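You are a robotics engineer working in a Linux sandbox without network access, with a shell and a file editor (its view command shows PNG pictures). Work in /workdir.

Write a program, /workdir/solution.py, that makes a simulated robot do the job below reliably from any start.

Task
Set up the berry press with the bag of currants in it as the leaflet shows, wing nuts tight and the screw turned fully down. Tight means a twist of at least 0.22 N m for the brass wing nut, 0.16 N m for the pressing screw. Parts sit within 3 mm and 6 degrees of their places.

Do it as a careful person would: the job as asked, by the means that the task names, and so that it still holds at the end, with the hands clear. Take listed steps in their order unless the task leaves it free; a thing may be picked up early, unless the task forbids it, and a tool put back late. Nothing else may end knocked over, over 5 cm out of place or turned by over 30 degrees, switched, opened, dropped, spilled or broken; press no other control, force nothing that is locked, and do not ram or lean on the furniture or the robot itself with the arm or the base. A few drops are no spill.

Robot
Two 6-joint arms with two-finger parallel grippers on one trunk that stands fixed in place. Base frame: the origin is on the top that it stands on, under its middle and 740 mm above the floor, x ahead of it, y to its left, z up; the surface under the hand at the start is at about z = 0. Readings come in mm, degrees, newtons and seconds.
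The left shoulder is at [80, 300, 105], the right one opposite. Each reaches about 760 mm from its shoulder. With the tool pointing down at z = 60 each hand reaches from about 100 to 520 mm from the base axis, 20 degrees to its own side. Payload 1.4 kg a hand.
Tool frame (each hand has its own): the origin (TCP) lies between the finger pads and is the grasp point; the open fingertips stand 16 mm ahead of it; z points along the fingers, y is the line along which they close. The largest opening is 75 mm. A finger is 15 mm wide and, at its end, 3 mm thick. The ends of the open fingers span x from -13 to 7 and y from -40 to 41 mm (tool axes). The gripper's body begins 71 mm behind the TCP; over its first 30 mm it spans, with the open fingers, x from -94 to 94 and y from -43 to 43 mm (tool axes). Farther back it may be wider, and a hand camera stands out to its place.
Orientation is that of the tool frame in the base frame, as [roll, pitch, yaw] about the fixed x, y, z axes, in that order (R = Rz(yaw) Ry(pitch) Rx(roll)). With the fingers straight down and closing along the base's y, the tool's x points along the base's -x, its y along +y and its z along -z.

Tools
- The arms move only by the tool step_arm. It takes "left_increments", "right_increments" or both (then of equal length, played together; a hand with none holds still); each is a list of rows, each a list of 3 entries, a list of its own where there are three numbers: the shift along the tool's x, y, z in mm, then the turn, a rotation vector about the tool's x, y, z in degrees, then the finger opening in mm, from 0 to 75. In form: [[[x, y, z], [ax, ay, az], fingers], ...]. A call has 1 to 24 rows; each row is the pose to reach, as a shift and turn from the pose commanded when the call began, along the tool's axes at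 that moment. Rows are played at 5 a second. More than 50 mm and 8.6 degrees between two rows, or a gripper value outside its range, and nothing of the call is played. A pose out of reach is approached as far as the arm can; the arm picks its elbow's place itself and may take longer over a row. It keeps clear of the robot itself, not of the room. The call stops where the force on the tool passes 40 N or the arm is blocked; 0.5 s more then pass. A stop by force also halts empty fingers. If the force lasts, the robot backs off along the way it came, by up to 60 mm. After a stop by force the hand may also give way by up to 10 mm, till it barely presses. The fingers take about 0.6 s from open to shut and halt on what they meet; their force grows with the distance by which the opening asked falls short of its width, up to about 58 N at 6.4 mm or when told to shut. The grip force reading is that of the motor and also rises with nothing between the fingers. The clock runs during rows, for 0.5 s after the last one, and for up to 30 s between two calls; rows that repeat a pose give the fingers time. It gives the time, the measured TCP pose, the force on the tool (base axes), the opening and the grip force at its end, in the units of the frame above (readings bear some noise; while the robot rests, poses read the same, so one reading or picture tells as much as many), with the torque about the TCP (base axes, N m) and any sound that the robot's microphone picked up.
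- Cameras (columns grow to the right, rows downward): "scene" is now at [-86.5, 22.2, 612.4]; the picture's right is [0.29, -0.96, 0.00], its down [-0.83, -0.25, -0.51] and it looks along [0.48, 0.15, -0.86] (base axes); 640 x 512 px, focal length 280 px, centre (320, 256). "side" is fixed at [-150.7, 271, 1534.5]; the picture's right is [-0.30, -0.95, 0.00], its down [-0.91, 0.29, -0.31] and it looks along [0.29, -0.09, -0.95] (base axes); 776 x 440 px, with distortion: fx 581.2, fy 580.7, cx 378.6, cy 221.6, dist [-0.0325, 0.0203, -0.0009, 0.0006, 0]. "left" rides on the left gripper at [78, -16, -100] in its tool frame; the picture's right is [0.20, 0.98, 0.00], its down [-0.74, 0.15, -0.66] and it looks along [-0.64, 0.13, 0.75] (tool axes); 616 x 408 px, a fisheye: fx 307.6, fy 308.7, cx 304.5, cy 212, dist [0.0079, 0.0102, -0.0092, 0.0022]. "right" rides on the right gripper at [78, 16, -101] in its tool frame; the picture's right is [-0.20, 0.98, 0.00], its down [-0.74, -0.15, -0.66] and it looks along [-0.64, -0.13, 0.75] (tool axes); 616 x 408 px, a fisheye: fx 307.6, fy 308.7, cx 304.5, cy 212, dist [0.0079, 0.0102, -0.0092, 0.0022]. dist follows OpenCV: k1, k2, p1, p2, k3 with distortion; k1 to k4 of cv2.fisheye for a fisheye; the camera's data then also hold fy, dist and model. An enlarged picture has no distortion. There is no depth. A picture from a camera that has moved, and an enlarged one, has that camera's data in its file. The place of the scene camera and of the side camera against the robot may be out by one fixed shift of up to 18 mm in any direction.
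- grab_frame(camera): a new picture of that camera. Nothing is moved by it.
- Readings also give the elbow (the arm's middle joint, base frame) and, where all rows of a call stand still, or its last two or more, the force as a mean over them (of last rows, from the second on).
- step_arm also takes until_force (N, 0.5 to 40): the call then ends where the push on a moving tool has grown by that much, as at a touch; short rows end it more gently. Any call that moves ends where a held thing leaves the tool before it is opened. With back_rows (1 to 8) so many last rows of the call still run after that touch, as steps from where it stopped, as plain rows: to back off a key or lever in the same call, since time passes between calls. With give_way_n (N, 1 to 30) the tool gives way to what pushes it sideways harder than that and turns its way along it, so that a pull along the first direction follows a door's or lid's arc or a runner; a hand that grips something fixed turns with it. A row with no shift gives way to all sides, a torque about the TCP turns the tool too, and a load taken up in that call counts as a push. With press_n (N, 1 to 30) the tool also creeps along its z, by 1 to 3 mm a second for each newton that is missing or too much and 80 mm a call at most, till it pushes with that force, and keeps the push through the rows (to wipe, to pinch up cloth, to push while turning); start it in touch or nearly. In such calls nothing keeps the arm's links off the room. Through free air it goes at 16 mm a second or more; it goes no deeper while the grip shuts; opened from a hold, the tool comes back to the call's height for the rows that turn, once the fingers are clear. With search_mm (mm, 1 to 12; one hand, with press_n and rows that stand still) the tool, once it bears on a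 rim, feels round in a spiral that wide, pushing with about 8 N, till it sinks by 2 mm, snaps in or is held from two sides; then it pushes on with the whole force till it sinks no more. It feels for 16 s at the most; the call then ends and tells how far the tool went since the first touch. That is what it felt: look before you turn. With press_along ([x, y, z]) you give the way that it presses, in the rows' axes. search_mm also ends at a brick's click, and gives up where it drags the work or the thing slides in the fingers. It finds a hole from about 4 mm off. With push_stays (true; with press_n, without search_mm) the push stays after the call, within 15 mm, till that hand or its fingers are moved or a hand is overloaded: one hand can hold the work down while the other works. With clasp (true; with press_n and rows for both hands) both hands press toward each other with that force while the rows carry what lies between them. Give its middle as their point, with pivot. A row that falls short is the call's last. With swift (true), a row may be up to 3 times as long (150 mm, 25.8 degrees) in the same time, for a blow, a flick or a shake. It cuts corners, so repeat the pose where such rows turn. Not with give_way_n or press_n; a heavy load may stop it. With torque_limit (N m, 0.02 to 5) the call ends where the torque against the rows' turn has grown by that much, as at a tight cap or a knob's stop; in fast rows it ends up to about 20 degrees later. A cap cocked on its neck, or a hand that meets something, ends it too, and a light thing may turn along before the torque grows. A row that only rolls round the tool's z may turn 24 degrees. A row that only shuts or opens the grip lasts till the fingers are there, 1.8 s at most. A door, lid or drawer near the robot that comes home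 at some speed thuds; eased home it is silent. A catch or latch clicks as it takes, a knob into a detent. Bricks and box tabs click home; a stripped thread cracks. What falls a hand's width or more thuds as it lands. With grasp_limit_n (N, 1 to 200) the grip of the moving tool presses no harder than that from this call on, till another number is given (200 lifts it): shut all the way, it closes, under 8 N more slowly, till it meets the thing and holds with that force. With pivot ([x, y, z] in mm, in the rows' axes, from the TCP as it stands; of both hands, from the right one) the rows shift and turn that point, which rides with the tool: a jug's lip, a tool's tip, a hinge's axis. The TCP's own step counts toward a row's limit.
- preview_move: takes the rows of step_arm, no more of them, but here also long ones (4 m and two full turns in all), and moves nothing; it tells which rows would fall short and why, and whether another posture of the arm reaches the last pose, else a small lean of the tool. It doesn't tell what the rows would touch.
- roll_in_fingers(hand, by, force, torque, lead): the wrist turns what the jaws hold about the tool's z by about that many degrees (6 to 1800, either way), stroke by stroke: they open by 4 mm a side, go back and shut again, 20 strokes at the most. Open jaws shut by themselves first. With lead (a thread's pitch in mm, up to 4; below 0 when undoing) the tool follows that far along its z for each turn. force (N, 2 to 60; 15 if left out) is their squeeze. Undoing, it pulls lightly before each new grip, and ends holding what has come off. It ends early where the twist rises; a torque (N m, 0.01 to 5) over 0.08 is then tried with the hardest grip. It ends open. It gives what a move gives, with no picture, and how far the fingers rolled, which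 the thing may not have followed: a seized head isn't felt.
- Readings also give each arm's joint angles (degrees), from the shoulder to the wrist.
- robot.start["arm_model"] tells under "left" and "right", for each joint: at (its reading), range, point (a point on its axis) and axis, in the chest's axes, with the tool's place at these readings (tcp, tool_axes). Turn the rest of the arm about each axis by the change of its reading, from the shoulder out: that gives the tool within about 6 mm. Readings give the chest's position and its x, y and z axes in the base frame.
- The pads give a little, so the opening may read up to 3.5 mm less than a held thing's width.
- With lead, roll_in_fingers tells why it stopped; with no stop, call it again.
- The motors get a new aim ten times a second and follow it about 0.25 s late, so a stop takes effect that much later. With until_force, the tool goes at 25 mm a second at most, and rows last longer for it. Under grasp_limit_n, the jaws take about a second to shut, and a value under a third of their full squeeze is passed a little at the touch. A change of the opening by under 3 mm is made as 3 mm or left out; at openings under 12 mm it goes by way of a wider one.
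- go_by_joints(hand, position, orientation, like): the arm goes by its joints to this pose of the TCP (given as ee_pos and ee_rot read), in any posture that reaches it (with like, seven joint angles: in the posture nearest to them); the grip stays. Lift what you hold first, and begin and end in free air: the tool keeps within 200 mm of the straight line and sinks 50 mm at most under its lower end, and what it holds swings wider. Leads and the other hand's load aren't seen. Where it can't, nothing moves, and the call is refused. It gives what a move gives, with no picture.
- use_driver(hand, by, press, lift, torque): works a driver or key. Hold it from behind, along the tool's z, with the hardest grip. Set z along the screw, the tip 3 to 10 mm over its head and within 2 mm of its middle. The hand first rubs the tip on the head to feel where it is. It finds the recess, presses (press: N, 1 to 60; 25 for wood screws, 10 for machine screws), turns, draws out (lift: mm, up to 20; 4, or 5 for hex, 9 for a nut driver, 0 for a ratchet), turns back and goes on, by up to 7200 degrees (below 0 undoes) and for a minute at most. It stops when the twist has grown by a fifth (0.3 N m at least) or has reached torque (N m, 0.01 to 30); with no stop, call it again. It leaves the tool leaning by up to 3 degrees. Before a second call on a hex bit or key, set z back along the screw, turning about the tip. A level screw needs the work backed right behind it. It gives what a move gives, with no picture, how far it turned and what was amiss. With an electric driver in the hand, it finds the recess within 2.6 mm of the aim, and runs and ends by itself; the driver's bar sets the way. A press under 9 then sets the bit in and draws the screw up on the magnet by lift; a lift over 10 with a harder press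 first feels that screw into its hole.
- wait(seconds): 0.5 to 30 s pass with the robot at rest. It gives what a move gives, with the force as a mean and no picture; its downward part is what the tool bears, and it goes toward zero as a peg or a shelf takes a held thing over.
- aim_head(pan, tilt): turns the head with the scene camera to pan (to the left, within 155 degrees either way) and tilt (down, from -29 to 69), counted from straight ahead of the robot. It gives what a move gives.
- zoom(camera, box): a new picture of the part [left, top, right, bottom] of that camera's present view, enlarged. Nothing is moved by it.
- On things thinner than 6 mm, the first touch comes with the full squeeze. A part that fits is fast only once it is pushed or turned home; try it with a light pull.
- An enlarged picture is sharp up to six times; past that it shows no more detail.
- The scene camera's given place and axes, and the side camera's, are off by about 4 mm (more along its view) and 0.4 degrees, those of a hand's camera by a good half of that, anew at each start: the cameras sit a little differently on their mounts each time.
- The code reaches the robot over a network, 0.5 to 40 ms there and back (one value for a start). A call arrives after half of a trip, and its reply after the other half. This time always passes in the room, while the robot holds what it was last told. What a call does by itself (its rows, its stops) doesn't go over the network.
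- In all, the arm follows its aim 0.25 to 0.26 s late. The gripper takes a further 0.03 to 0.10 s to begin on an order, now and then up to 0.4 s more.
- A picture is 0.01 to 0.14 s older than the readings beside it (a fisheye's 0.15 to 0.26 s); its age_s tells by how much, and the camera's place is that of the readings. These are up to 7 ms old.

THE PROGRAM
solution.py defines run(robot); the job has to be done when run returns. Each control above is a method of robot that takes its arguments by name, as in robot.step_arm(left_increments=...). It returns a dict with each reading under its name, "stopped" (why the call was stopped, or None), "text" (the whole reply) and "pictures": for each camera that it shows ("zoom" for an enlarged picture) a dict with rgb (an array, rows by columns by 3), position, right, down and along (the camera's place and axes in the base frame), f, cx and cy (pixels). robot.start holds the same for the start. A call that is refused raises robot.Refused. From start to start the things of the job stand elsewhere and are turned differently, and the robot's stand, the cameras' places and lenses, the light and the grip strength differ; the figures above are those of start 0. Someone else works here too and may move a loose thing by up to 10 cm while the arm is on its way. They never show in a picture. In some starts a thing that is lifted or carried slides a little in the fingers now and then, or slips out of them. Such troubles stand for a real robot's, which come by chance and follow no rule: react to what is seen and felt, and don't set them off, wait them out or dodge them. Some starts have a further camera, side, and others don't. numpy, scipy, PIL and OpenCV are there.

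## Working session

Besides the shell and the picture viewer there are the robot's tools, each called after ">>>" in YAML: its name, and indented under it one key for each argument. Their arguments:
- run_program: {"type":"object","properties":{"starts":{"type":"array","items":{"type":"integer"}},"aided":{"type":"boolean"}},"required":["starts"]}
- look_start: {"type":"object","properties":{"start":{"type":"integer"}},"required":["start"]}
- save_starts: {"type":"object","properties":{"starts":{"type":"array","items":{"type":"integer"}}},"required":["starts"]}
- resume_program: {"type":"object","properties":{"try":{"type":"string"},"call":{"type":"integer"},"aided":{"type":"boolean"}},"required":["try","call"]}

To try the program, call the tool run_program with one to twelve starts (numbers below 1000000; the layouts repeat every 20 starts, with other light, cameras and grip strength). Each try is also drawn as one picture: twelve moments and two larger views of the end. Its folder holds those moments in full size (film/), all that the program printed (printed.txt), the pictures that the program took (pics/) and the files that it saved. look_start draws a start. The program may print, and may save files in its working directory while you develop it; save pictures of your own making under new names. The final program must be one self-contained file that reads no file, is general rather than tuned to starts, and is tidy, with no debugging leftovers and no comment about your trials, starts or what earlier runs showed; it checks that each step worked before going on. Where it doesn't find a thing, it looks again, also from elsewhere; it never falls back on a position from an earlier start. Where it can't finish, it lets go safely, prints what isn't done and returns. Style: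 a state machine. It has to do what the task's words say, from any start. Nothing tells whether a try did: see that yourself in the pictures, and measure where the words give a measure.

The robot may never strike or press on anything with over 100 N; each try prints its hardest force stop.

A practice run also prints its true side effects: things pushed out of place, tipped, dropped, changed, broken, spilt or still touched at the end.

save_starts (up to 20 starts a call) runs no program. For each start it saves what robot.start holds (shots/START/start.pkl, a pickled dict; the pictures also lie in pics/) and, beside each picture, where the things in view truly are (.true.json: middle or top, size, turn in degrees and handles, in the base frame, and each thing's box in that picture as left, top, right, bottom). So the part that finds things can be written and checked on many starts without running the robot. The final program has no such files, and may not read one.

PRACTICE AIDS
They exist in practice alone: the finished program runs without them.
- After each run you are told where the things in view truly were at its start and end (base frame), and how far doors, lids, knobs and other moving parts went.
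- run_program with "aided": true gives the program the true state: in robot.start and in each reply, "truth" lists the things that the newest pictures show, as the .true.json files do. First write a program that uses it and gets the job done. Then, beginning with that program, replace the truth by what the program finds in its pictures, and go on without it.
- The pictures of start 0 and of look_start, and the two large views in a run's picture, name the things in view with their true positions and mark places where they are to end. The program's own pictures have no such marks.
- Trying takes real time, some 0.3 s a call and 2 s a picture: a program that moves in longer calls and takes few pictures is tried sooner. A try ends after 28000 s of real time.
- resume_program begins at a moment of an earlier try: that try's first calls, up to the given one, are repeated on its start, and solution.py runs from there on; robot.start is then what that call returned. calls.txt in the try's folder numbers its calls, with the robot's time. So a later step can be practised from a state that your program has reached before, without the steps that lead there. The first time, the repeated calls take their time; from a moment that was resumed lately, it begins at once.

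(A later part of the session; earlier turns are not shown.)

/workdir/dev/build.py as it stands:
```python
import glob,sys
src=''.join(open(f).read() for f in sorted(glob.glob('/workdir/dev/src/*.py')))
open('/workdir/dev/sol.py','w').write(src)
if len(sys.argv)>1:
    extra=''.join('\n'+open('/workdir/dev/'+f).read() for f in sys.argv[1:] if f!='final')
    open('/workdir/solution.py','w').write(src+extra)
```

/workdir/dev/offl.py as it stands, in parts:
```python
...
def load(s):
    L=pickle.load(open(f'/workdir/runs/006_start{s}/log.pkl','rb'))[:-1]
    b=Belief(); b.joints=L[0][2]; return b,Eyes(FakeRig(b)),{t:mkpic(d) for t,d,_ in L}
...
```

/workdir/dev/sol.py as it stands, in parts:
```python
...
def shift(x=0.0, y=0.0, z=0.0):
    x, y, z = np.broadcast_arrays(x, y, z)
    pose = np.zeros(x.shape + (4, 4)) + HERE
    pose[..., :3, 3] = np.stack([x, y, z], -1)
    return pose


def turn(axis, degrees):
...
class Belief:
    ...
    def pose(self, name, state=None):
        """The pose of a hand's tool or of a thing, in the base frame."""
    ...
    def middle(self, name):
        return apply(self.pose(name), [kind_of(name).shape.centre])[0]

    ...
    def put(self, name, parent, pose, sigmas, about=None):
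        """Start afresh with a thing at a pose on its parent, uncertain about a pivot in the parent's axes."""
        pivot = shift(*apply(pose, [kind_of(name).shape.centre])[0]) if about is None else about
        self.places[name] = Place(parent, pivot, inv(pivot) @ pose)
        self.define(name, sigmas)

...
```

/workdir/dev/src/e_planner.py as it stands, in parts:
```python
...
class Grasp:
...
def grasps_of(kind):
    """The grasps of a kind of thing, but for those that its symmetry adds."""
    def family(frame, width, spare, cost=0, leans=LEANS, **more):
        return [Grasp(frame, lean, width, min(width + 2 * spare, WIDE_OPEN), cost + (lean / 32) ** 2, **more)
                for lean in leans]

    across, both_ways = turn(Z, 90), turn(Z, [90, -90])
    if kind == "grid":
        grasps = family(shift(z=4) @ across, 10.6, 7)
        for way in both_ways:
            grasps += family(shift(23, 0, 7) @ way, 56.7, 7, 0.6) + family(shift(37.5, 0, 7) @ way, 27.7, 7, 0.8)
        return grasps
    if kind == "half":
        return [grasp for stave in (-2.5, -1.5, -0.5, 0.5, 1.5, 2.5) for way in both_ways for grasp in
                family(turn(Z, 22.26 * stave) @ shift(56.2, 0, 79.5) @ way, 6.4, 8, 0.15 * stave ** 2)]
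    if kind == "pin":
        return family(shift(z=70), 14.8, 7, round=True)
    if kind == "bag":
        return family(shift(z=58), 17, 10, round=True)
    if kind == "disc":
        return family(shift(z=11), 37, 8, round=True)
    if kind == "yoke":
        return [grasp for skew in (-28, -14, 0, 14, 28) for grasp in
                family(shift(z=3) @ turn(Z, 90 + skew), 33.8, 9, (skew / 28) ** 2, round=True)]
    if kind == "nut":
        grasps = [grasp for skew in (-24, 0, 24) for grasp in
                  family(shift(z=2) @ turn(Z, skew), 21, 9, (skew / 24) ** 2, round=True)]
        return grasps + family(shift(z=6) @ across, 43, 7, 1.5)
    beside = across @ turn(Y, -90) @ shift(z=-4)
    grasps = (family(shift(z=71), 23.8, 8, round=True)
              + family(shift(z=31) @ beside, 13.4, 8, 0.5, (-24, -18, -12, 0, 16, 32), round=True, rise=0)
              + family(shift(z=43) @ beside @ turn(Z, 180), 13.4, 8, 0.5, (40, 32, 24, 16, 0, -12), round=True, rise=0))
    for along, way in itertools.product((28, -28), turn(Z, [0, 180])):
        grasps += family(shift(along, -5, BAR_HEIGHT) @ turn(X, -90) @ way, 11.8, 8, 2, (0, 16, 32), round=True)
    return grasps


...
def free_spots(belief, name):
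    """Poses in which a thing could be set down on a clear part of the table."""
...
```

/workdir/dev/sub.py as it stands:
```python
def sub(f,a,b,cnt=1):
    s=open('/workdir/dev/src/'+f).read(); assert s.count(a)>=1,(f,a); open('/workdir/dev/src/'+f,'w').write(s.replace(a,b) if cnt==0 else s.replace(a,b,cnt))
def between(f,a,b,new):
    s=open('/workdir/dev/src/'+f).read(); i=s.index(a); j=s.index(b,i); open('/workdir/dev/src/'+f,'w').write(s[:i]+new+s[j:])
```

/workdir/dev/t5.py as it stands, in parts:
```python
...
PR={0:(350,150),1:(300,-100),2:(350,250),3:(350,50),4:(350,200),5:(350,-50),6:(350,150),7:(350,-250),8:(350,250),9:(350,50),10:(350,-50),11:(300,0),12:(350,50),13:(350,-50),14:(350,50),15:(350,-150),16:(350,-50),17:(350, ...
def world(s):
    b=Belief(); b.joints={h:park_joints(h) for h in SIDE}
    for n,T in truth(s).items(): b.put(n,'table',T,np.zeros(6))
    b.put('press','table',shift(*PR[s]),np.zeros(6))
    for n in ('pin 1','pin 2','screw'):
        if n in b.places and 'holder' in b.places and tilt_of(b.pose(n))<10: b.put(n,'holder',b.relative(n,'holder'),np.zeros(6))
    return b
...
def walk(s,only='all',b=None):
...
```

```bash
cd /workdir/dev && python3 - <<'EOF'
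from sub import *
between('e_planner.py','    across, both_ways = turn','    if kind == "grid":','''    across, both_ways = turn(Z, 90), turn(Z, [90, -90])
    beside = across @ turn(Y, -90) @ shift(z=-4)
''')
sub('e_planner.py','''    beside = across @ turn(Y, -90) @ shift(z=-4)
    grasps = (family''','''    grasps = (family''')
sub('e_planner.py','''        return family(shift(z=70), 14.8, 7, round=True)
''','''        return family(shift(z=70), 14.8, 7, round=True) + [
            grasp for way in turn(Z, [0, 180]) for grasp in family(shift(z=74) @ beside @ way, 14.8, 7, 1, round=True, rise=0)]
''')
EOF
python3 build.py x_dev.py; export OMP_NUM_THREADS=1; cat > t16.py <<'EOF'
from t5 import *
b=pickle.load(open('/tmp/w112.pkl','rb')); print(b.pose('holder')[:2,3],b.middle('pin 1'),b.middle('pin 2'),PR[12]); walk(112,'pin',b)
r=np.random.default_rng(1)
for s in (0,1,2,7,9,11,15):
    b=world(s)
    for n in ('pin 1','pin 2'):
        sp=free_spots(b,n); b.put(n,'table',sp[r.integers(len(sp))],np.zeros(6))
    walk(s,'pin',b)
EOF
python3 t16.py
```

```text
[ 201.09 -409.77] [ 162.19 -382.62   47.  ] [ 162.98 -438.63   47.  ] (350, 50)
112 pi:r24(1.6) pi:l-12(8.1)>l48(4.3) 13
0 pi:r-12(2.6) pi:l16(8.0)>l48(4.0) 21
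1 pi:r-12(2.7) pi:r16(9.3)>l48(5.4) 23
2 pi:l-24(3.2) pi:l56(6.5) 10
7 pi:r-24(3.9) pi:r16(8.8)>r48(5.0) 12
9 pi:l-12(2.8) pi:r48(6.3) 11
11 pi:l-12(3.3) pi:NONE 22
15 pi:l-24(3.6) pi:NONE 20
```

>>> run_program:
  starts: [21,22,23,24,25,26]

```text
start 21: the program ran to its end; ended at 1104 s after 768 calls; force stops 0; side effects: none; picture: runs/027_start21/film.png
truly, at the start (base frame, mm): wooden drain grid middle [420.0, 304.0, 8.0], turned 31.0 degrees; stave basket half middle [144.0, 147.0, 45.0], turned 106.0 degrees; stave basket half middle [402.0, 134.0, 45.0], turned -75.0 degrees; brass-headed pin middle [223.0, -505.0, 47.0], turned -54.0 degrees; brass-headed pin middle [256.0, -550.0, 47.0], turned -54.0 degrees; tied bag of currants middle [443.0, -2.0, 37.0], turned 99.0 degrees; green pressing disc middle [216.0, -331.0, 14.0], turned -101.0 degrees; green yoke middle [412.0, -374.0, 9.0], turned -76.0 degrees; brass wing nut middle [184.0, -67.0, 11.0], turned -86.0 degrees; brass wing nut middle [144.0, -160.0, 11.0], turned -130.0 degrees; pressing screw middle [208.0, -235.0, 11.0], turned 177.0 degrees; berry press leaflet middle [627.0, -193.0, 133.0], turned -92.0 degrees; pin holder middle [270.0, -505.0, 20.0], turned -54.0 degrees; must basin middle [640.0, 380.0, 43.0], turned -90.0 degrees
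truly, at the end (base frame, mm): wooden drain grid middle [300.0, -99.0, 38.0], turned -90.0 degrees; stave basket half middle [299.0, -126.0, 81.0], turned 90.0 degrees; stave basket half middle [295.0, -62.0, 81.0], turned -81.0 degrees; brass-headed pin middle [371.0, -100.0, 94.0], turned -2.0 degrees; brass-headed pin middle [227.0, -99.0, 94.0], turned 27.0 degrees; tied bag of currants middle [300.0, -101.0, 83.0], turned 39.0 degrees; green pressing disc middle [300.0, -99.0, 112.0], turned -27.0 degrees; green yoke middle [300.0, -99.0, 153.0], turned 90.0 degrees; brass wing nut middle [300.0, -200.0, 169.0], turned -70.0 degrees; brass wing nut middle [300.0, 0.0, 169.0], turned -49.0 degrees; pressing screw middle [300.0, -99.0, 170.0], turned 31.0 degrees
screw: the screw does not go into its place
The press is set up.
done 11 {'screw': 1} {'disc': 1} sim 1104 wall 1499 calls 768

start 22: the program ran to its end; ended at 491 s after 337 calls; force stops 1, the hardest at 44 N; side effects: none; picture: runs/027_start22/film.png
truly, at the start (base frame, mm): wooden drain grid middle [334.0, 645.0, 8.0], turned 158.0 degrees; stave basket half middle [243.0, 478.0, 45.0], turned 40.0 degrees; stave basket half middle [166.0, 630.0, 45.0], turned 80.0 degrees; brass-headed pin middle [240.0, -79.0, 47.0], turned -97.0 degrees; brass-headed pin middle [233.0, -134.0, 47.0], turned -97.0 degrees; tied bag of currants middle [518.0, 316.0, 37.0], turned -81.0 degrees; green pressing disc middle [288.0, 42.0, 14.0], turned -19.0 degrees; green yoke middle [418.0, -200.0, 9.0], turned -99.0 degrees; brass wing nut middle [558.0, 195.0, 11.0], turned 147.0 degrees; brass wing nut middle [554.0, -49.0, 11.0], turned -153.0 degrees; pressing screw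 middle [238.0, -254.0, 10.0], turned 8.0 degrees; pin holder middle [275.0, -111.0, 20.0], turned -97.0 degrees; berry press leaflet middle [716.0, 249.0, 133.0], turned -90.0 degrees
truly, at the end (base frame, mm): wooden drain grid middle [350.0, 249.0, 38.0], turned -91.0 degrees; stave basket half middle [368.0, 268.0, 88.0], turned -70.0 degrees; stave basket half middle [322.0, 216.0, 81.0], turned 58.0 degrees; brass-headed pin middle [240.0, -79.0, 47.0], turned -97.0 degrees; brass-headed pin middle [233.0, -134.0, 47.0], turned -97.0 degrees; tied bag of currants middle [518.0, 316.0, 37.0], turned -81.0 degrees; green pressing disc middle [288.0, 42.0, 14.0], turned -19.0 degrees; green yoke middle [418.0, -200.0, 9.0], turned -99.0 degrees; brass wing nut middle [558.0, 195.0, 11.0], turned 147.0 degrees; brass wing nut middle [554.0, -49.0, 11.0], turned -153.0 degrees; pressing screw middle [238.0, -254.0, 10.0], turned 8.0 degrees
right half: the left arm was stopped: stopped in row 4 (left hand): the force on the tool passed its limit at 44 N (the readings are from after the stop); the commanded pose is now the measured one
right half: the left arm was stopped: stopped in row 5 (left hand): the held thing left the tool; the commanded pose is now the measured one
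right half: a move was refused: row 1 steps farther than a row can; nothing moved
right half: the half is not to be seen
right half: the half is not to be seen
right half: the half is not to be seen
right half: the half is not to be seen
right half: the half is not to be seen
Not done: right half, front pin, back pin, bag, disc, yoke, left nut, right nut, screw
done 2 {'right half': 8} {} sim 491 wall 653 calls 336

start 23: the program ran to its end; ended at 1065 s after 739 calls; force stops 0; side effects: none; picture: runs/027_start23/film.png
truly, at the start (base frame, mm): wooden drain grid middle [427.0, 254.0, 8.0], turned -73.0 degrees; stave basket half middle [264.0, 232.0, 45.0], turned 56.0 degrees; stave basket half middle [321.0, 458.0, 45.0], turned -28.0 degrees; brass-headed pin middle [192.0, -333.0, 47.0], turned -81.0 degrees; brass-headed pin middle [201.0, -388.0, 47.0], turned -81.0 degrees; tied bag of currants middle [499.0, 80.0, 37.0], turned 71.0 degrees; green pressing disc middle [219.0, -129.0, 14.0], turned -80.0 degrees; green yoke middle [434.0, -194.0, 9.0], turned -106.0 degrees; brass wing nut middle [530.0, -205.0, 11.0], turned -25.0 degrees; brass wing nut middle [207.0, 119.0, 11.0], turned -75.0 degrees; pressing screw middle [308.0, -379.0, 10.0], turned 11.0 degrees; pin holder middle [234.0, -354.0, 20.0], turned -81.0 degrees; berry press leaflet middle [694.0, 48.0, 133.0], turned -86.0 degrees; must basin middle [690.0, 530.0, 43.0], turned -90.0 degrees
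truly, at the end (base frame, mm): wooden drain grid middle [350.0, 50.0, 38.0], turned -90.0 degrees; stave basket half middle [350.0, 25.0, 81.0], turned 91.0 degrees; stave basket half middle [349.0, 78.0, 81.0], turned -89.0 degrees; brass-headed pin middle [422.0, 53.0, 94.0], turned -68.0 degrees; brass-headed pin middle [278.0, 50.0, 94.0], turned 29.0 degrees; tied bag of currants middle [350.0, 49.0, 83.0], turned 70.0 degrees; green pressing disc middle [350.0, 51.0, 112.0], turned -51.0 degrees; green yoke middle [350.0, 51.0, 153.0], turned -90.0 degrees; brass wing nut middle [350.0, -50.0, 169.0], turned 34.0 degrees; brass wing nut middle [350.0, 150.0, 169.0], turned -36.0 degrees; pressing screw middle [616.0, -80.0, 34.0], turned -79.0 degrees
screw: the screw is not to be seen in its place
screw: no hand can take the screw to its place
screw: no hand can take the screw to its place
screw: no hand can take the screw to its place
screw: no hand can take the screw to its place
screw: no hand can take the screw to its place
screw: no hand can take the screw to its place
screw: no hand can take the screw to its place
Not done: screw
done 10 {'screw': 8} {'left half': 1, 'front pin': 1} sim 1059 wall 1471 calls 739

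start 24: the program ran to its end; ended at 1253 s after 839 calls; force stops 0; side effects: none; picture: runs/027_start24/film.png
truly, at the start (base frame, mm): wooden drain grid middle [487.0, 546.0, 8.0], turned 178.0 degrees; stave basket half middle [221.0, 305.0, 45.0], turned 9.0 degrees; stave basket half middle [365.0, 442.0, 45.0], turned 2.0 degrees; brass-headed pin middle [371.0, -158.0, 47.0], turned -111.0 degrees; brass-headed pin middle [351.0, -210.0, 47.0], turned -111.0 degrees; tied bag of currants middle [511.0, 346.0, 37.0], turned 52.0 degrees; green pressing disc middle [130.0, 93.0, 14.0], turned -10.0 degrees; green yoke middle [537.0, -138.0, 9.0], turned 97.0 degrees; brass wing nut middle [474.0, 124.0, 11.0], turned 55.0 degrees; brass wing nut middle [504.0, 198.0, 11.0], turned -128.0 degrees; pressing screw middle [275.0, -49.0, 10.0], turned -175.0 degrees; pin holder middle [396.0, -197.0, 20.0], turned -111.0 degrees; berry press leaflet middle [699.0, 200.0, 133.0], turned -90.0 degrees
truly, at the end (base frame, mm): wooden drain grid middle [350.0, 200.0, 38.0], turned 89.0 degrees; stave basket half middle [348.0, 173.0, 81.0], turned 89.0 degrees; stave basket half middle [350.0, 226.0, 81.0], turned -91.0 degrees; brass-headed pin middle [277.0, 200.0, 94.0], turned -86.0 degrees; brass-headed pin middle [421.0, 199.0, 94.0], turned -52.0 degrees; green pressing disc middle [350.0, 199.0, 112.0], turned 51.0 degrees; green yoke middle [350.0, 199.0, 153.0], turned 90.0 degrees; brass wing nut middle [350.0, 100.0, 169.0], turned 39.0 degrees; brass wing nut middle [350.0, 300.0, 169.0], turned 176.0 degrees; pressing screw middle [350.0, 199.0, 170.0], turned -52.0 degrees
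left nut: a move was refused: row 1 steps farther than a row can; nothing moved
right nut: a move was refused: row 1 steps farther than a row can; nothing moved
screw: the screw is not to be seen on its thread
The press is set up.
done 11 {'left nut': 1, 'right nut': 1, 'screw': 1} {'right half': 2, 'front pin': 1} sim 1254 wall 1694 calls 837

start 25: the program did not end by itself; ended at 26 s after 27 calls; force stops 0; side effects: none; picture: runs/027_start25/film.png
truly, at the start (base frame, mm): wooden drain grid middle [469.0, 412.0, 8.0], turned -70.0 degrees; stave basket half middle [261.0, 145.0, 45.0], turned -51.0 degrees; stave basket half middle [307.0, 370.0, 45.0], turned -1.0 degrees; brass-headed pin middle [213.0, -395.0, 47.0], turned -94.0 degrees; brass-headed pin middle [209.0, -451.0, 47.0], turned -94.0 degrees; tied bag of currants middle [512.0, 154.0, 37.0], turned -143.0 degrees; green pressing disc middle [134.0, -91.0, 14.0], turned -65.0 degrees; green yoke middle [494.0, -265.0, 9.0], turned 95.0 degrees; brass wing nut middle [486.0, -102.0, 11.0], turned -30.0 degrees; brass wing nut middle [303.0, -555.0, 11.0], turned -66.0 degrees; pressing screw middle [371.0, -282.0, 10.0], turned -28.0 degrees; pin holder middle [249.0, -426.0, 20.0], turned -94.0 degrees; must basin middle [690.0, 430.0, 43.0], turned -90.0 degrees; berry press leaflet middle [707.0, -33.0, 133.0], turned -89.0 degrees
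truly, at the end (base frame, mm): wooden drain grid middle [469.0, 412.0, 8.0], turned -70.0 degrees; stave basket half middle [261.0, 145.0, 45.0], turned -51.0 degrees; stave basket half middle [307.0, 370.0, 45.0], turned -1.0 degrees; brass-headed pin middle [213.0, -395.0, 47.0], turned -94.0 degrees; brass-headed pin middle [209.0, -451.0, 47.0], turned -94.0 degrees; tied bag of currants middle [512.0, 154.0, 37.0], turned -143.0 degrees; green pressing disc middle [134.0, -91.0, 14.0], turned -65.0 degrees; green yoke middle [494.0, -265.0, 9.0], turned 95.0 degrees; brass wing nut middle [486.0, -102.0, 11.0], turned -30.0 degrees; brass wing nut middle [303.0, -555.0, 11.0], turned -66.0 degrees; pressing screw middle [371.0, -282.0, 10.0], turned -28.0 degrees

start 26: the program ran to its end; ended at 241 s after 162 calls; force stops 0; side effects: none; picture: runs/027_start26/film.png
truly, at the start (base frame, mm): wooden drain grid middle [417.0, 479.0, 8.0], turned -50.0 degrees; stave basket half middle [170.0, 334.0, 45.0], turned -11.0 degrees; stave basket half middle [238.0, 521.0, 45.0], turned -115.0 degrees; brass-headed pin middle [182.0, -124.0, 47.0], turned -102.0 degrees; brass-headed pin middle [170.0, -179.0, 47.0], turned -102.0 degrees; tied bag of currants middle [482.0, 284.0, 37.0], turned 34.0 degrees; green pressing disc middle [133.0, 114.0, 14.0], turned 6.0 degrees; green yoke middle [525.0, 45.0, 9.0], turned -70.0 degrees; brass wing nut middle [343.0, -11.0, 11.0], turned 35.0 degrees; brass wing nut middle [277.0, -42.0, 11.0], turned 43.0 degrees; pressing screw middle [416.0, -229.0, 10.0], turned 94.0 degrees; pin holder middle [214.0, -160.0, 20.0], turned -102.0 degrees
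truly, at the end (base frame, mm): wooden drain grid middle [350.0, 151.0, 38.0], turned -90.0 degrees; stave basket half middle [350.0, 124.0, 81.0], turned 90.0 degrees; stave basket half middle [350.0, 176.0, 81.0], turned -90.0 degrees; brass-headed pin middle [182.0, -124.0, 47.0], turned -102.0 degrees; brass-headed pin middle [170.0, -179.0, 47.0], turned -102.0 degrees; tied bag of currants middle [482.0, 284.0, 37.0], turned 34.0 degrees; green pressing disc middle [133.0, 114.0, 14.0], turned 6.0 degrees; green yoke middle [525.0, 45.0, 9.0], turned -70.0 degrees; brass wing nut middle [343.0, -11.0, 11.0], turned 35.0 degrees; brass wing nut middle [277.0, -42.0, 11.0], turned 43.0 degrees; pressing screw middle [416.0, -229.0, 10.0], turned 94.0 degrees
front pin: no hand can take the pin to its place
front pin: no hand can take the pin to its place
front pin: no hand can take the pin to its place
front pin: no hand can take the pin to its place
front pin: no hand can take the pin to its place
front pin: no hand can take the pin to its place
front pin: no hand can take the pin to its place
front pin: no hand can take the pin to its place
Not done: front pin, back pin, bag, disc, yoke, left nut, right nut, screw
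done 3 {'front pin': 8} {} sim 241 wall 463 calls 162
```

```bash
cd /workdir; ls; ls runs | tail -12; cd dev; ls; wc -l src/*; cat cfg.json 2>/dev/null; cat ../cfg.json
```

```text
dev
m.png
m0.png
m1.png
pics
runs
shots
solution.py
start0
021_start0
022_start7
023_start7
024_start7
025_start7
026_start7
027_start21
027_start22
027_start23
027_start24
027_start25
027_start26
build.py
c1.py
c10.py
c11.py
c2.py
c3.py
c4.py
c5.py
c6.py
c7.py
c8.py
c9.py
calcore.py
calposes.pkl
calshapes.py
cfg.json
col.pkl
k0.py
k1.py
kin.py
lg
o1.txt
o2.txt
offl.py
offl2.py
old_helpers.py
ov.py
p_bag.json
p_base.json
p_disc.json
p_grid.json
p_half.json
p_holder.json
p_nut.json
p_pin.json
p_screw.json
p_yoke.json
sheet.py
sol.py
src
src_bak1
sub.py
t1.py
t10.py
t11.py
t12.py
t13.py
t14.py
t15.py
t16.py
t2.py
t3.py
t4.py
t5.py
t6.py
t7.py
t8.py
t9.py
tr
x_collect.py
x_dev.py
x_exp.py
   174 src/a_geometry.py
   198 src/b_shapes.py
   309 src/c_vision.py
   140 src/d_belief.py
   372 src/e_planner.py
   158 src/f_rig.py
   180 src/g_eyes.py
    69 src/h_places.py
   551 src/i_job.py
  2151 total
{"draw": 1, "stop": 99, "states": ["survey", "calibrate", "sweep", "plan", "approach", "grasp", "carry", "fit", "release", "hunt", "search", "check", "prepare_nut", "wind", "tighten_nut", "prepare_screw", "stir", "tighten_screw", "leave", "recover", "set_aside", "give_up", "finish"]}cat: ../cfg.json: No such file or directory
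```

```bash
cd /workdir; ls runs/027_start25; tail -30 runs/027_start25/log.txt; tail -20 runs/027_start25/printed.txt; tail -8 runs/027_start25/calls.txt
```

```text
calls.txt
film
film.png
log.txt
ov
pics
printed.txt
solution.py
st
[1 5]   > step_arm l 24r 611.4 398.0 -48.3 | -43.1 -23.1 -118.9 g75  @ -214.6 692.7 179.2 F 4.3 -5.3 -3.0 M -0.04 -0.03 -0.05 gap 75.0 0.0  
[2 6]   > step_arm l 1r 0.0 0.0 0.0 | 0.0 0.0 0.0 g75  @ -215.1 692.3 179.3 F 2.5 -3.7 -2.1 M -0.06 -0.01 -0.05 gap 75.0 0.0  
[3 11]   > step_arm r 24r 613.7 -398.3 -56.7 | 44.0 -22.7 118.5 g75  @ -213.9 -692.6 178.6 F 3.2 5.8 -3.2 M -0.03 -0.04 0.01 gap 75.0 0.1  
[4 12]   > step_arm r 1r 0.0 -0.0 0.0 | 0.0 0.0 0.0 g75  @ -215.9 -692.5 179.1 F 2.3 3.0 -1.3 M 0.02 -0.01 -0.01 gap 75.0 0.0  
[4 12] == survey | grid None  wall 11
[5 12]     see s foot left OK q0.90 n219 inn -7.8 1.0 3.0 -0.3 0.8 0.3 | on table 0.0 0.0 0.0 0.0 0.0 0.0 | at 60.0 300.0 0.0
[6 12]     see s foot right OK q0.91 n213 inn -6.5 0.1 0.3 0.2 0.5 -1.2 | on table 0.0 0.0 0.0 0.0 0.0 0.0 | at 60.0 -300.0 0.0
[12 16]     identify leaflet q0.97 678.1 -28.8 132.5
[12 16]     identify basin q0.68 682.0 421.9 43.0
[26 23]     identify press q0.78 337.9 -50.5 88.6
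[27 23]     see s pin 1 NO q0.22 n133 inn -2.8 3.6 0.2 -1.0 -2.5 -1.1 | on holder 0.0 0.0 0.0 0.0 0.0 0.0 | at 210.9 -451.5 6.0
[27 23]     see s pin 1 NO q0.18 n130 inn -4.1 3.0 -0.8 -3.5 -1.2 -11.1 | on holder 0.0 0.0 0.0 0.0 0.0 0.0 | at 214.9 -395.6 6.0
[27 23]     see s screw NO q0.13 n216 inn -1.5 -3.5 -0.5 2.8 -0.7 -2.4 | on holder 0.0 0.0 0.0 0.0 0.0 0.0 | at 279.7 -428.3 6.0
[27 23]     see s holder OK q0.65 n462 inn -12.8 -5.5 -1.6 0.1 -0.1 0.0 | on table -2.6 1.5 0.0 0.0 0.0 0.1 | at 249.4 -424.5 0.0
[27 23]     identify holder q0.65 249.4 -424.5 20.1
[27 23]     identify half 1 q0.69 260.5 145.7 45.0
20 20.6 s zoom
21 20.7 s zoom
22 20.9 s zoom
23 22.8 s aim_head
24 22.8 s grab_frame
25 22.8 s zoom
26 22.9 s zoom
27 26.5 s zoom
```

```bash
cd /workdir/dev; cat src/a_geometry.py src/b_shapes.py
```

```text
"""Set up the berry press with its bag of currants, in the order of the leaflet.

The things are found by matching models of their edges to the cameras' pictures. One Kalman
filter holds their places together with the errors of both arms and of the cameras. A planner
picks the hand, the grasp and the way, and a state machine works through the leaflet and checks
each step before it goes on. Lengths are in mm and angles in degrees.
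"""
import itertools
from collections import Counter
from dataclasses import dataclass, field
from functools import cache, cached_property

import cv2
import numpy as np
from scipy.spatial import ConvexHull, cKDTree
from scipy.spatial.transform import Rotation

# ---------------------------------------------------------------------------------- poses

X, Y, Z = range(3)
HERE = np.eye(4)


def shift(x=0.0, y=0.0, z=0.0):
    x, y, z = np.broadcast_arrays(x, y, z)
    pose = np.zeros(x.shape + (4, 4)) + HERE
    pose[..., :3, 3] = np.stack([x, y, z], -1)
    return pose


def turn(axis, degrees):
    angle = np.radians(degrees)
    pose = np.zeros(np.shape(angle) + (4, 4)) + HERE
    i, j = (axis + 1) % 3, (axis + 2) % 3
    pose[..., i, i] = pose[..., j, j] = np.cos(angle)
    pose[..., j, i] = np.sin(angle)
    pose[..., i, j] = -pose[..., j, i]
    return pose


def twist(vector):
    """The pose of six numbers: a shift and a rotation vector."""
    vector = np.asarray(vector, float)
    pose = shift(vector[..., 0], vector[..., 1], vector[..., 2])
    rotation = Rotation.from_rotvec(np.radians(vector[..., 3:]).reshape(-1, 3))
    pose[..., :3, :3] = rotation.as_matrix().reshape(vector.shape[:-1] + (3, 3))
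    return pose


def untwist(pose):
    rotation = Rotation.from_matrix(pose[..., :3, :3].reshape(-1, 3, 3)).as_rotvec()
    return np.concatenate([pose[..., :3, 3], np.degrees(rotation).reshape(pose.shape[:-2] + (3,))], -1)


def inv(pose):
    result = np.zeros(pose.shape) + HERE
    result[..., :3, :3] = pose[..., :3, :3].swapaxes(-1, -2)
    result[..., :3, 3:] = -result[..., :3, :3] @ pose[..., :3, 3:]
    return result


def apply(pose, points):
    return np.asarray(points, float) @ pose[..., :3, :3].swapaxes(-1, -2) + pose[..., None, :3, 3]


def norm(vectors):
    return np.linalg.norm(vectors, axis=-1)


def wrap(angle, period=360):
    return (angle + period / 2) % period - period / 2


def yaw_of(pose):
    return np.degrees(np.arctan2(pose[..., 1, 0], pose[..., 0, 0]))


def tilt_of(pose):
    return np.degrees(np.arccos(np.clip(pose[..., 2, 2], -1, 1)))


# ---------------------------------------------------------------------------------- the arms

SIDE = {"left": 1, "right": -1}
LOWEST = np.array([-148, -88, 2, -88, -88, -118.0])
HIGHEST = np.array([148, 118, 175, 88, 88, 118.0])
UPPER_ARM, FOREARM, FOREARM_RISE, WRIST = 264, 245, 60, 74
DOWN = turn(Y, 180)
FLANGE_TO_TOOL = shift(-44, 0, -166.3) @ DOWN
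FINGERTIP = 15.5
JOINT_AXES = (Z, Y, Y, Y, X, Z)
LINK_WEIGHTS = ((1, 12.8, (0, 0, 132)), (2, 9.8, (122, 0, 55)), (3, 4.5, (20, 0, -60)),
                (4, 3.4, (0, 0, -10)), (5, 6.9, (0, 0, -70)))


def shoulder(hand):
    return shift(60, 300 * SIDE[hand], 105)


def links(base, joints):
    """The frames of the six links and of the tool."""
    offsets = (HERE, shift(20), shift(z=UPPER_ARM), shift(FOREARM, 0, FOREARM_RISE), shift(z=-WRIST), HERE)
    frames, frame = [], base
    for i, zero in enumerate((0, 0, 90, 90, 0, 0)):
        frame = frame @ offsets[i] @ turn(JOINT_AXES[i], joints[..., i] - zero)
        frames.append(frame)
    return frames + [frame @ FLANGE_TO_TOOL]


def solve(base, tool):
    """The joint angles that put the tool at a pose; NaN where it is too far."""
    flange = inv(base) @ tool @ inv(FLANGE_TO_TOOL)
    wrist = flange[..., :3, 3]
    swing = np.degrees(np.arctan2(wrist[..., 1], wrist[..., 0]))
    rest = turn(Z, -swing) @ flange
    pitch = np.arctan2(rest[..., 0, 2], rest[..., 2, 2])
    out = norm(wrist[..., :2]) - 20 + WRIST * np.sin(pitch)
    up = wrist[..., 2] + WRIST * np.cos(pitch)
    forearm = np.hypot(FOREARM, FOREARM_RISE)
    cosine = (out ** 2 + up ** 2 - UPPER_ARM ** 2 - forearm ** 2) / (2 * UPPER_ARM * forearm)
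    bend = np.arccos(np.where(abs(cosine) < 1, cosine, np.nan))
    lift = np.degrees(np.arctan2(out, up) - np.arctan2(forearm * np.sin(bend), UPPER_ARM + forearm * np.cos(bend)))
    elbow = np.degrees(bend + np.arctan2(FOREARM_RISE, FOREARM))
    return np.stack([swing, lift, elbow, np.degrees(pitch) + 180 - lift - elbow,
                     -np.degrees(np.arcsin(np.clip(rest[..., 1, 2], -1, 1))),
                     np.degrees(np.arctan2(rest[..., 1, 0], rest[..., 1, 1]))], -1)


def joint_room(joints):
    """Degrees left to the nearest joint limit, an all but straight elbow counting as one."""
    room = np.minimum((np.minimum(joints - LOWEST, HIGHEST - joints)).min(-1), joints[..., 2] - 30)
    return np.nan_to_num(room, nan=-90)


def gravity_torques(joints):
    frames = links(HERE, joints)
    torques = np.zeros(joints.shape)
    for link, weight, centre in LINK_WEIGHTS:
        point = apply(frames[link], [centre])[..., 0, :]
        for j in range(1, min(link, 4) + 1):
            lever, axis = point - frames[j][..., :3, 3], frames[j][..., :3, JOINT_AXES[j]]
            torques[..., j] += weight / 1000 * (axis[..., 1] * lever[..., 0] - axis[..., 0] * lever[..., 1])
    return torques


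def camera_mount(hand):
    return np.array([78.0, -16 * SIDE[hand], -100])


@cache
def arm_balls(hand, gap):
    """Balls that cover an arm: for each link, rows of x, y, z and radius."""
    def chain(start, end, count):
        return np.linspace(start, end, count)

    tool = [chain((-44, 0, -166, 34), (-44, 0, -100, 34), 4), chain((-30, 0, -125, 10), (*camera_mount(hand), 10), 8),
            [(*camera_mount(hand), 19)]]
    tool += [chain((x, -36, -80, 15), (x, 36, -80, 15), 5) for x in (-80, -56, -32, -8)]
    for side in (1, -1):
        for z, back, radius, count in ((13.5, -5, 2, 4), (8, -9, 2.5, 4), (1, -14, 3.5, 4), (-8, -20, 5, 4),
                                       (-20, -30, 7, 4), (-35, -42, 9.5, 4), (-52, -52, 12, 4), (-68, -62, 14, 4)):
            y = side * (gap / 2 + radius)
            tool.append(chain((10 - radius, y, z, radius), (back, y, z, radius), count))
    return {0: chain((0, 0, -70, 48), (10, 0, 0, 52), 3), 1: chain((0, 0, 40, 44), (0, 0, UPPER_ARM, 48), 7),
            2: chain((20, 0, 50, 44), (FOREARM, 0, FOREARM_RISE, 42), 7),
            3: np.array([(0, 0, -40, 42), (55, 0, -70, 38), (55, 0, -35, 38)]), 6: np.vstack(tool)}


def balls_at(hand, gap, frames, first_link=0):
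    """The centres and radii of an arm's balls, the tool's coming last."""
    balls = {link: rows for link, rows in arm_balls(hand, round(gap)).items() if link >= first_link}
    centres = np.concatenate([apply(frames[link], rows[:, :3]) for link, rows in balls.items()], -2)
    return centres, np.concatenate([rows[:, 3] for rows in balls.values()])


# ---------------------------------------------------------------------------------- shapes


def lathe(profile, pose=HERE, sides=24, arc=None):
    """A solid turned about z from a profile of (radius, z) corners, listed anticlockwise."""
    profile = np.array(profile, float)
    count = len(profile)
    angles = np.radians(np.linspace(*arc, sides + 1) if arc else np.arange(sides) * 360 / sides)
    radii = np.maximum(profile[:, 0] * 2 / (1 + np.cos((angles[1] - angles[0]) / 2)), 1e-4)
    corners = np.stack([np.outer(np.cos(angles), radii), np.outer(np.sin(angles), radii),
                        np.tile(profile[:, 1], (len(angles), 1))], -1).reshape(-1, 3)
    faces = []
    for i, j in itertools.product(range(sides), range(count)):
        a, b, k = i * count, (i + 1) % len(angles) * count, (j + 1) % count
        faces += [(a + j, b + j, b + k), (a + j, b + k, a + k)]
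    if arc:
        last = sides * count
        for j in range(1, count - 1):
            faces += [(0, j, j + 1), (last, last + j + 1, last + j)]
    return apply(pose, corners), np.array(faces)


def tube(inner, outer, bottom, top, pose=HERE, sides=24, arc=None):
    return lathe([(inner, bottom), (outer, bottom), (outer, top), (inner, top)], pose, sides, arc)


def hull(corners, pose=HERE):
    corners = np.array(corners, float)
    shell = ConvexHull(corners)
    faces = shell.simplices.copy()
    a, b, c = corners[faces].swapaxes(0, 1)
    inward = (np.cross(b - a, c - a) * shell.equations[:, :3]).sum(1) < 0
    faces[inward] = faces[inward, ::-1]
    return apply(pose, corners), faces


def box(xs, ys, zs, pose=HERE):
    return hull(list(itertools.product(xs, ys, zs)), pose)


def ball(radius, pose):
    return lathe([(radius * np.sin(a), -radius * np.cos(a)) for a in np.linspace(0, np.pi, 10)], pose, 18)


class Shape:
    """A triangle mesh of solids, with the edges that can show in a picture."""

    def __init__(self, solids):
        starts = np.cumsum([0] + [len(corners) for corners, _ in solids])
        self.corners = np.vstack([corners for corners, _ in solids])
        faces = np.vstack([faces + start for (_, faces), start in zip(solids, starts)])
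        a, b, c = self.corners[faces].swapaxes(0, 1)
        normals = np.cross(b - a, c - a)
        real = norm(normals) > 5e-3
        self.faces, self.areas = faces[real], norm(normals[real]) / 2
        self.normals = normals[real] / (2 * self.areas[:, None])
        self.centre = (self.corners.min(0) + self.corners.max(0)) / 2
        self.radius = norm(self.corners - self.centre).max()

    @cached_property
    def edges(self):
        """Rows of two corners, the two faces that meet there, and whether they meet sharply."""
        meeting = {}
        for index, face in enumerate(self.faces.tolist()):
            for pair in itertools.combinations(sorted(face), 2):
                meeting.setdefault(pair, []).append(index)
        edges = np.array([(*pair, *faces) for pair, faces in meeting.items() if len(faces) == 2])
        cosine = (self.normals[edges[:, 2]] * self.normals[edges[:, 3]]).sum(1)
        return np.c_[edges, cosine < 0.85][cosine < 0.9995]

    @cache
    def cloud(self, spacing):
        """Points spread over the surface."""
        random = np.random.default_rng(0)
        count = int(6 * self.areas.sum() / spacing ** 2) + 50
        faces = self.faces[random.choice(len(self.faces), count, p=self.areas / self.areas.sum())]
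        points = (self.corners[faces] * random.dirichlet((1, 1, 1), count)[..., None]).sum(1)
        return points[np.unique(np.round(points / spacing), axis=0, return_index=True)[1]]


POST_SPACING, POST_TOP, POST_SHOULDER = 100, 176.2, 143.9
TRAY_FLOOR, RECESS_FLOOR = 35.2, 29.6
LUG_SPACING, TOP_LUG = 71.7, 79.2
GRID_HEIGHT, HALF_HEIGHT, PIN_SHAFT, YOKE_EYE, YOKE_HUB = 16, 90, 62.6, 14, 18
HOLDER_TOP, HOLDER_FLOOR = 40, 6
PIN_HOLES, SCREW_HOLE = shift([28, -28], -38, HOLDER_FLOOR), shift(0, 29, HOLDER_FLOOR)
BAR_HEIGHT = 77.1


def press_solids():
    solids = [box((-58.5, 58.5), (-121.2, 121.2), (1, 9.7)),
              lathe([(0, 27.6), (55, 27.6), (55, 32.5), (84.9, 32.5), (84.9, TRAY_FLOOR), (52.8, TRAY_FLOOR),
                     (52.8, RECESS_FLOOR), (0, RECESS_FLOOR)], sides=56),
              tube(82.9, 86.8, 32.3, 50.4, sides=52, arc=(-170.1, 170.1)),
              box((-115, -80), (-16.6, 16.6), (32.6, 35.1))]
    for side in (1, -1):
        solids += [box((-115, -82.9), (14.2 * side, 16.6 * side), (35.1, 47.3)),
                   lathe([(0, 9.7), (12.8, 9.7), (12.8, 41.3), (8.8, 41.3), (8.8, POST_SHOULDER), (5.8, POST_SHOULDER),
                          (5.8, POST_TOP), (0, POST_TOP)], shift(0, side * POST_SPACING))]
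        solids += [tube(0, 3.3, 9.6, 10.6, shift(x, side * 108), 12) for x in (46, -46)]
    return solids


def grid_solids():
    slats = [box((x - 5.3, x + 5.3), (-length, length), (0.2, GRID_HEIGHT - 0.2))
             for x, length in ((0, 45), (29, 33.4), (-29, 33.4))]
    return [tube(42.7, 51.4, 0, GRID_HEIGHT, sides=48)] + slats


def half_solids():
    solids = [box((53, 59.4), (-9.6, 9.6), (0, HALF_HEIGHT), turn(Z, 22.26 * (k - 3.5))) for k in range(8)]
    for band in (24, 60.1):
        solids.append(tube(60, 61.7, band, band + 19.1, sides=24, arc=(-88.8, 88.8)))
        for side, lug in ((-1, band - 0.2), (1, band + 10)):
            solids += [tube(5.2, 7.9, lug, lug + 9.1, shift(0, side * LUG_SPACING), 16),
                       box((5.9, 8.8), (side * 60, side * 69.7), (lug + 0.1, lug + 9))]
    return solids


def yoke_solids():
    solids = [tube(8.5, 16.9, 0, YOKE_HUB, sides=32)]
    for end in turn(Z, [0, 180]):
        solids += [tube(6.4, 13.9, 0, YOKE_EYE, end @ shift(0, POST_SPACING), 32),
                   box((-8.4, 8.4), (12.9, 90), (0.1, 13.5), end)]
    return solids


def nut_solids():
    wing = [(x, y, z) for x, z in ((9, 0.5), (20.9, 11.9), (20.5, 19.5), (15.3, 22), (9, 11.5)) for y in (-2.2, 2.2)]
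    return [tube(6.1, 10.5, 0, 12)] + [hull(wing, end) for end in turn(Z, [0, 180])]


def screw_solids():
    return [lathe([(0, 0), (5.3, 0), (6.7, 1.4), (6.7, 68.1), (11.9, 68.1), (11.9, 86), (0, 86)]),
            tube(0, 5.9, -52.4, 52.4, shift(z=BAR_HEIGHT) @ turn(Y, 90)),
            ball(8.2, shift(52.4, 0, BAR_HEIGHT)), ball(8.2, shift(-52.4, 0, BAR_HEIGHT))]


def holder_solids():
    holes = [tube(0, radius, -0.2, 0.1, shift(*hole[:2, 3], HOLDER_TOP))
             for radius, hole in ((8.5, SCREW_HOLE), (4.35, PIN_HOLES[0]), (4.35, PIN_HOLES[1]))]
    return [box((-41.7, 41.7), (-54.7, 54.7), (0, HOLDER_TOP))] + holes


def foot_solids():
    outline = [(sx * x, sy * y, z) for x, y in ((35.2, 93.5), (29, 99.7))
               for sx in (1, -1) for sy in (1, -1) for z in (-0.1, 0)]
    return [hull(outline)] + [tube(0, 2.8, -0.05, 0.05, shift(x, y), 12) for x in (20, -20) for y in (50, 90, -50, -90)]


@cache
def gripper_shape(gap):
    """The fingers and the gripper's body, a little larger than they are."""
    finger = [(12, -1, 18), (-9, -1, 18), (11, 5, 18), (-9, 5, 18), (11, 22, -42), (-55, 24, -42), (-64, -1, -45),
              (11, -1, -68), (11, 31, -68), (-70, 31, -68), (-70, -1, -68)]
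    return Shape([hull((np.array(finger) + (0, gap / 2, 0)) * (1, side, 1)) for side in (1, -1)]
                 + [box((-90, 16), (-65, 65), (-100, -64))])


@dataclass(frozen=True, eq=False)
class Kind:
    """A sort of thing: its shape, colour, turn that leaves it the same (0: any) and ways to lie on the table."""
    shape: Shape
    colour: str
    period: int
    rests: tuple = (HERE,)
    squeeze: float = 60
    clarity: float = 1


KINDS = {
    "press": Kind(Shape(press_solids()), "green", 360),
    "grid": Kind(Shape(grid_solids()), None, 180),
    "half": Kind(Shape(half_solids()), "dark", 360),
    "pin": Kind(Shape([lathe([(0, 0), (3.5, 0), (3.5, PIN_SHAFT), (7.4, PIN_SHAFT), (7.4, 80.5), (6, 82), (0, 82)])]),
                None, 0, (shift(z=3.5) @ turn(X, 86.4),)),
    "bag": Kind(Shape([lathe([(0, 0), (44.9, 0), (46, 10), (46, 47.8), (7.2, 55.8), (9.2, 73), (0, 73)], sides=48)]),
                "purple", 0, squeeze=20, clarity=0.8),
    "disc": Kind(Shape([lathe([(0, 0), (51.4, 0), (51.4, 6.1), (18.1, 6.1), (18.1, 28), (0, 28)], sides=48)]),
                 "green", 0),
    "yoke": Kind(Shape(yoke_solids()), "green", 180),
    "nut": Kind(Shape(nut_solids()), "brass", 180),
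    "screw": Kind(Shape(screw_solids()), "steel", 180, (shift(z=6.6) @ turn(X, 86),), clarity=0.85),
    "holder": Kind(Shape(holder_solids()), None, 360),
    "foot": Kind(Shape(foot_solids()), "steel", 180),
    "leaflet": Kind(Shape([hull([(x, y, z) for x, z in ((0, 0), (3, 0), (140, 265), (143, 264)) for y in (-210, 210)])]),
                    "pale", 360),
    "basin": Kind(Shape([lathe([(0, 0), (58, 0), (80, 20), (95, 50), (105, 86), (0, 86)], sides=40)]), "pale", 0),
}
MAST = Shape([tube(0, 50, 0, 15), hull([(x - z * 0.29, y, z) for x in (-28, 28) for y in (-28, 28) for z in (0, 480)])])
THINGS = ("press", "holder", "half 1", "half 2", "bag", "disc", "yoke", "grid", "screw", "nut 1", "nut 2", "pin 1", "pin 2")


def kind_of(name):
    """Things are named by their kind, and with a number where there are two."""
    return KINDS[name.split()[0]]
```

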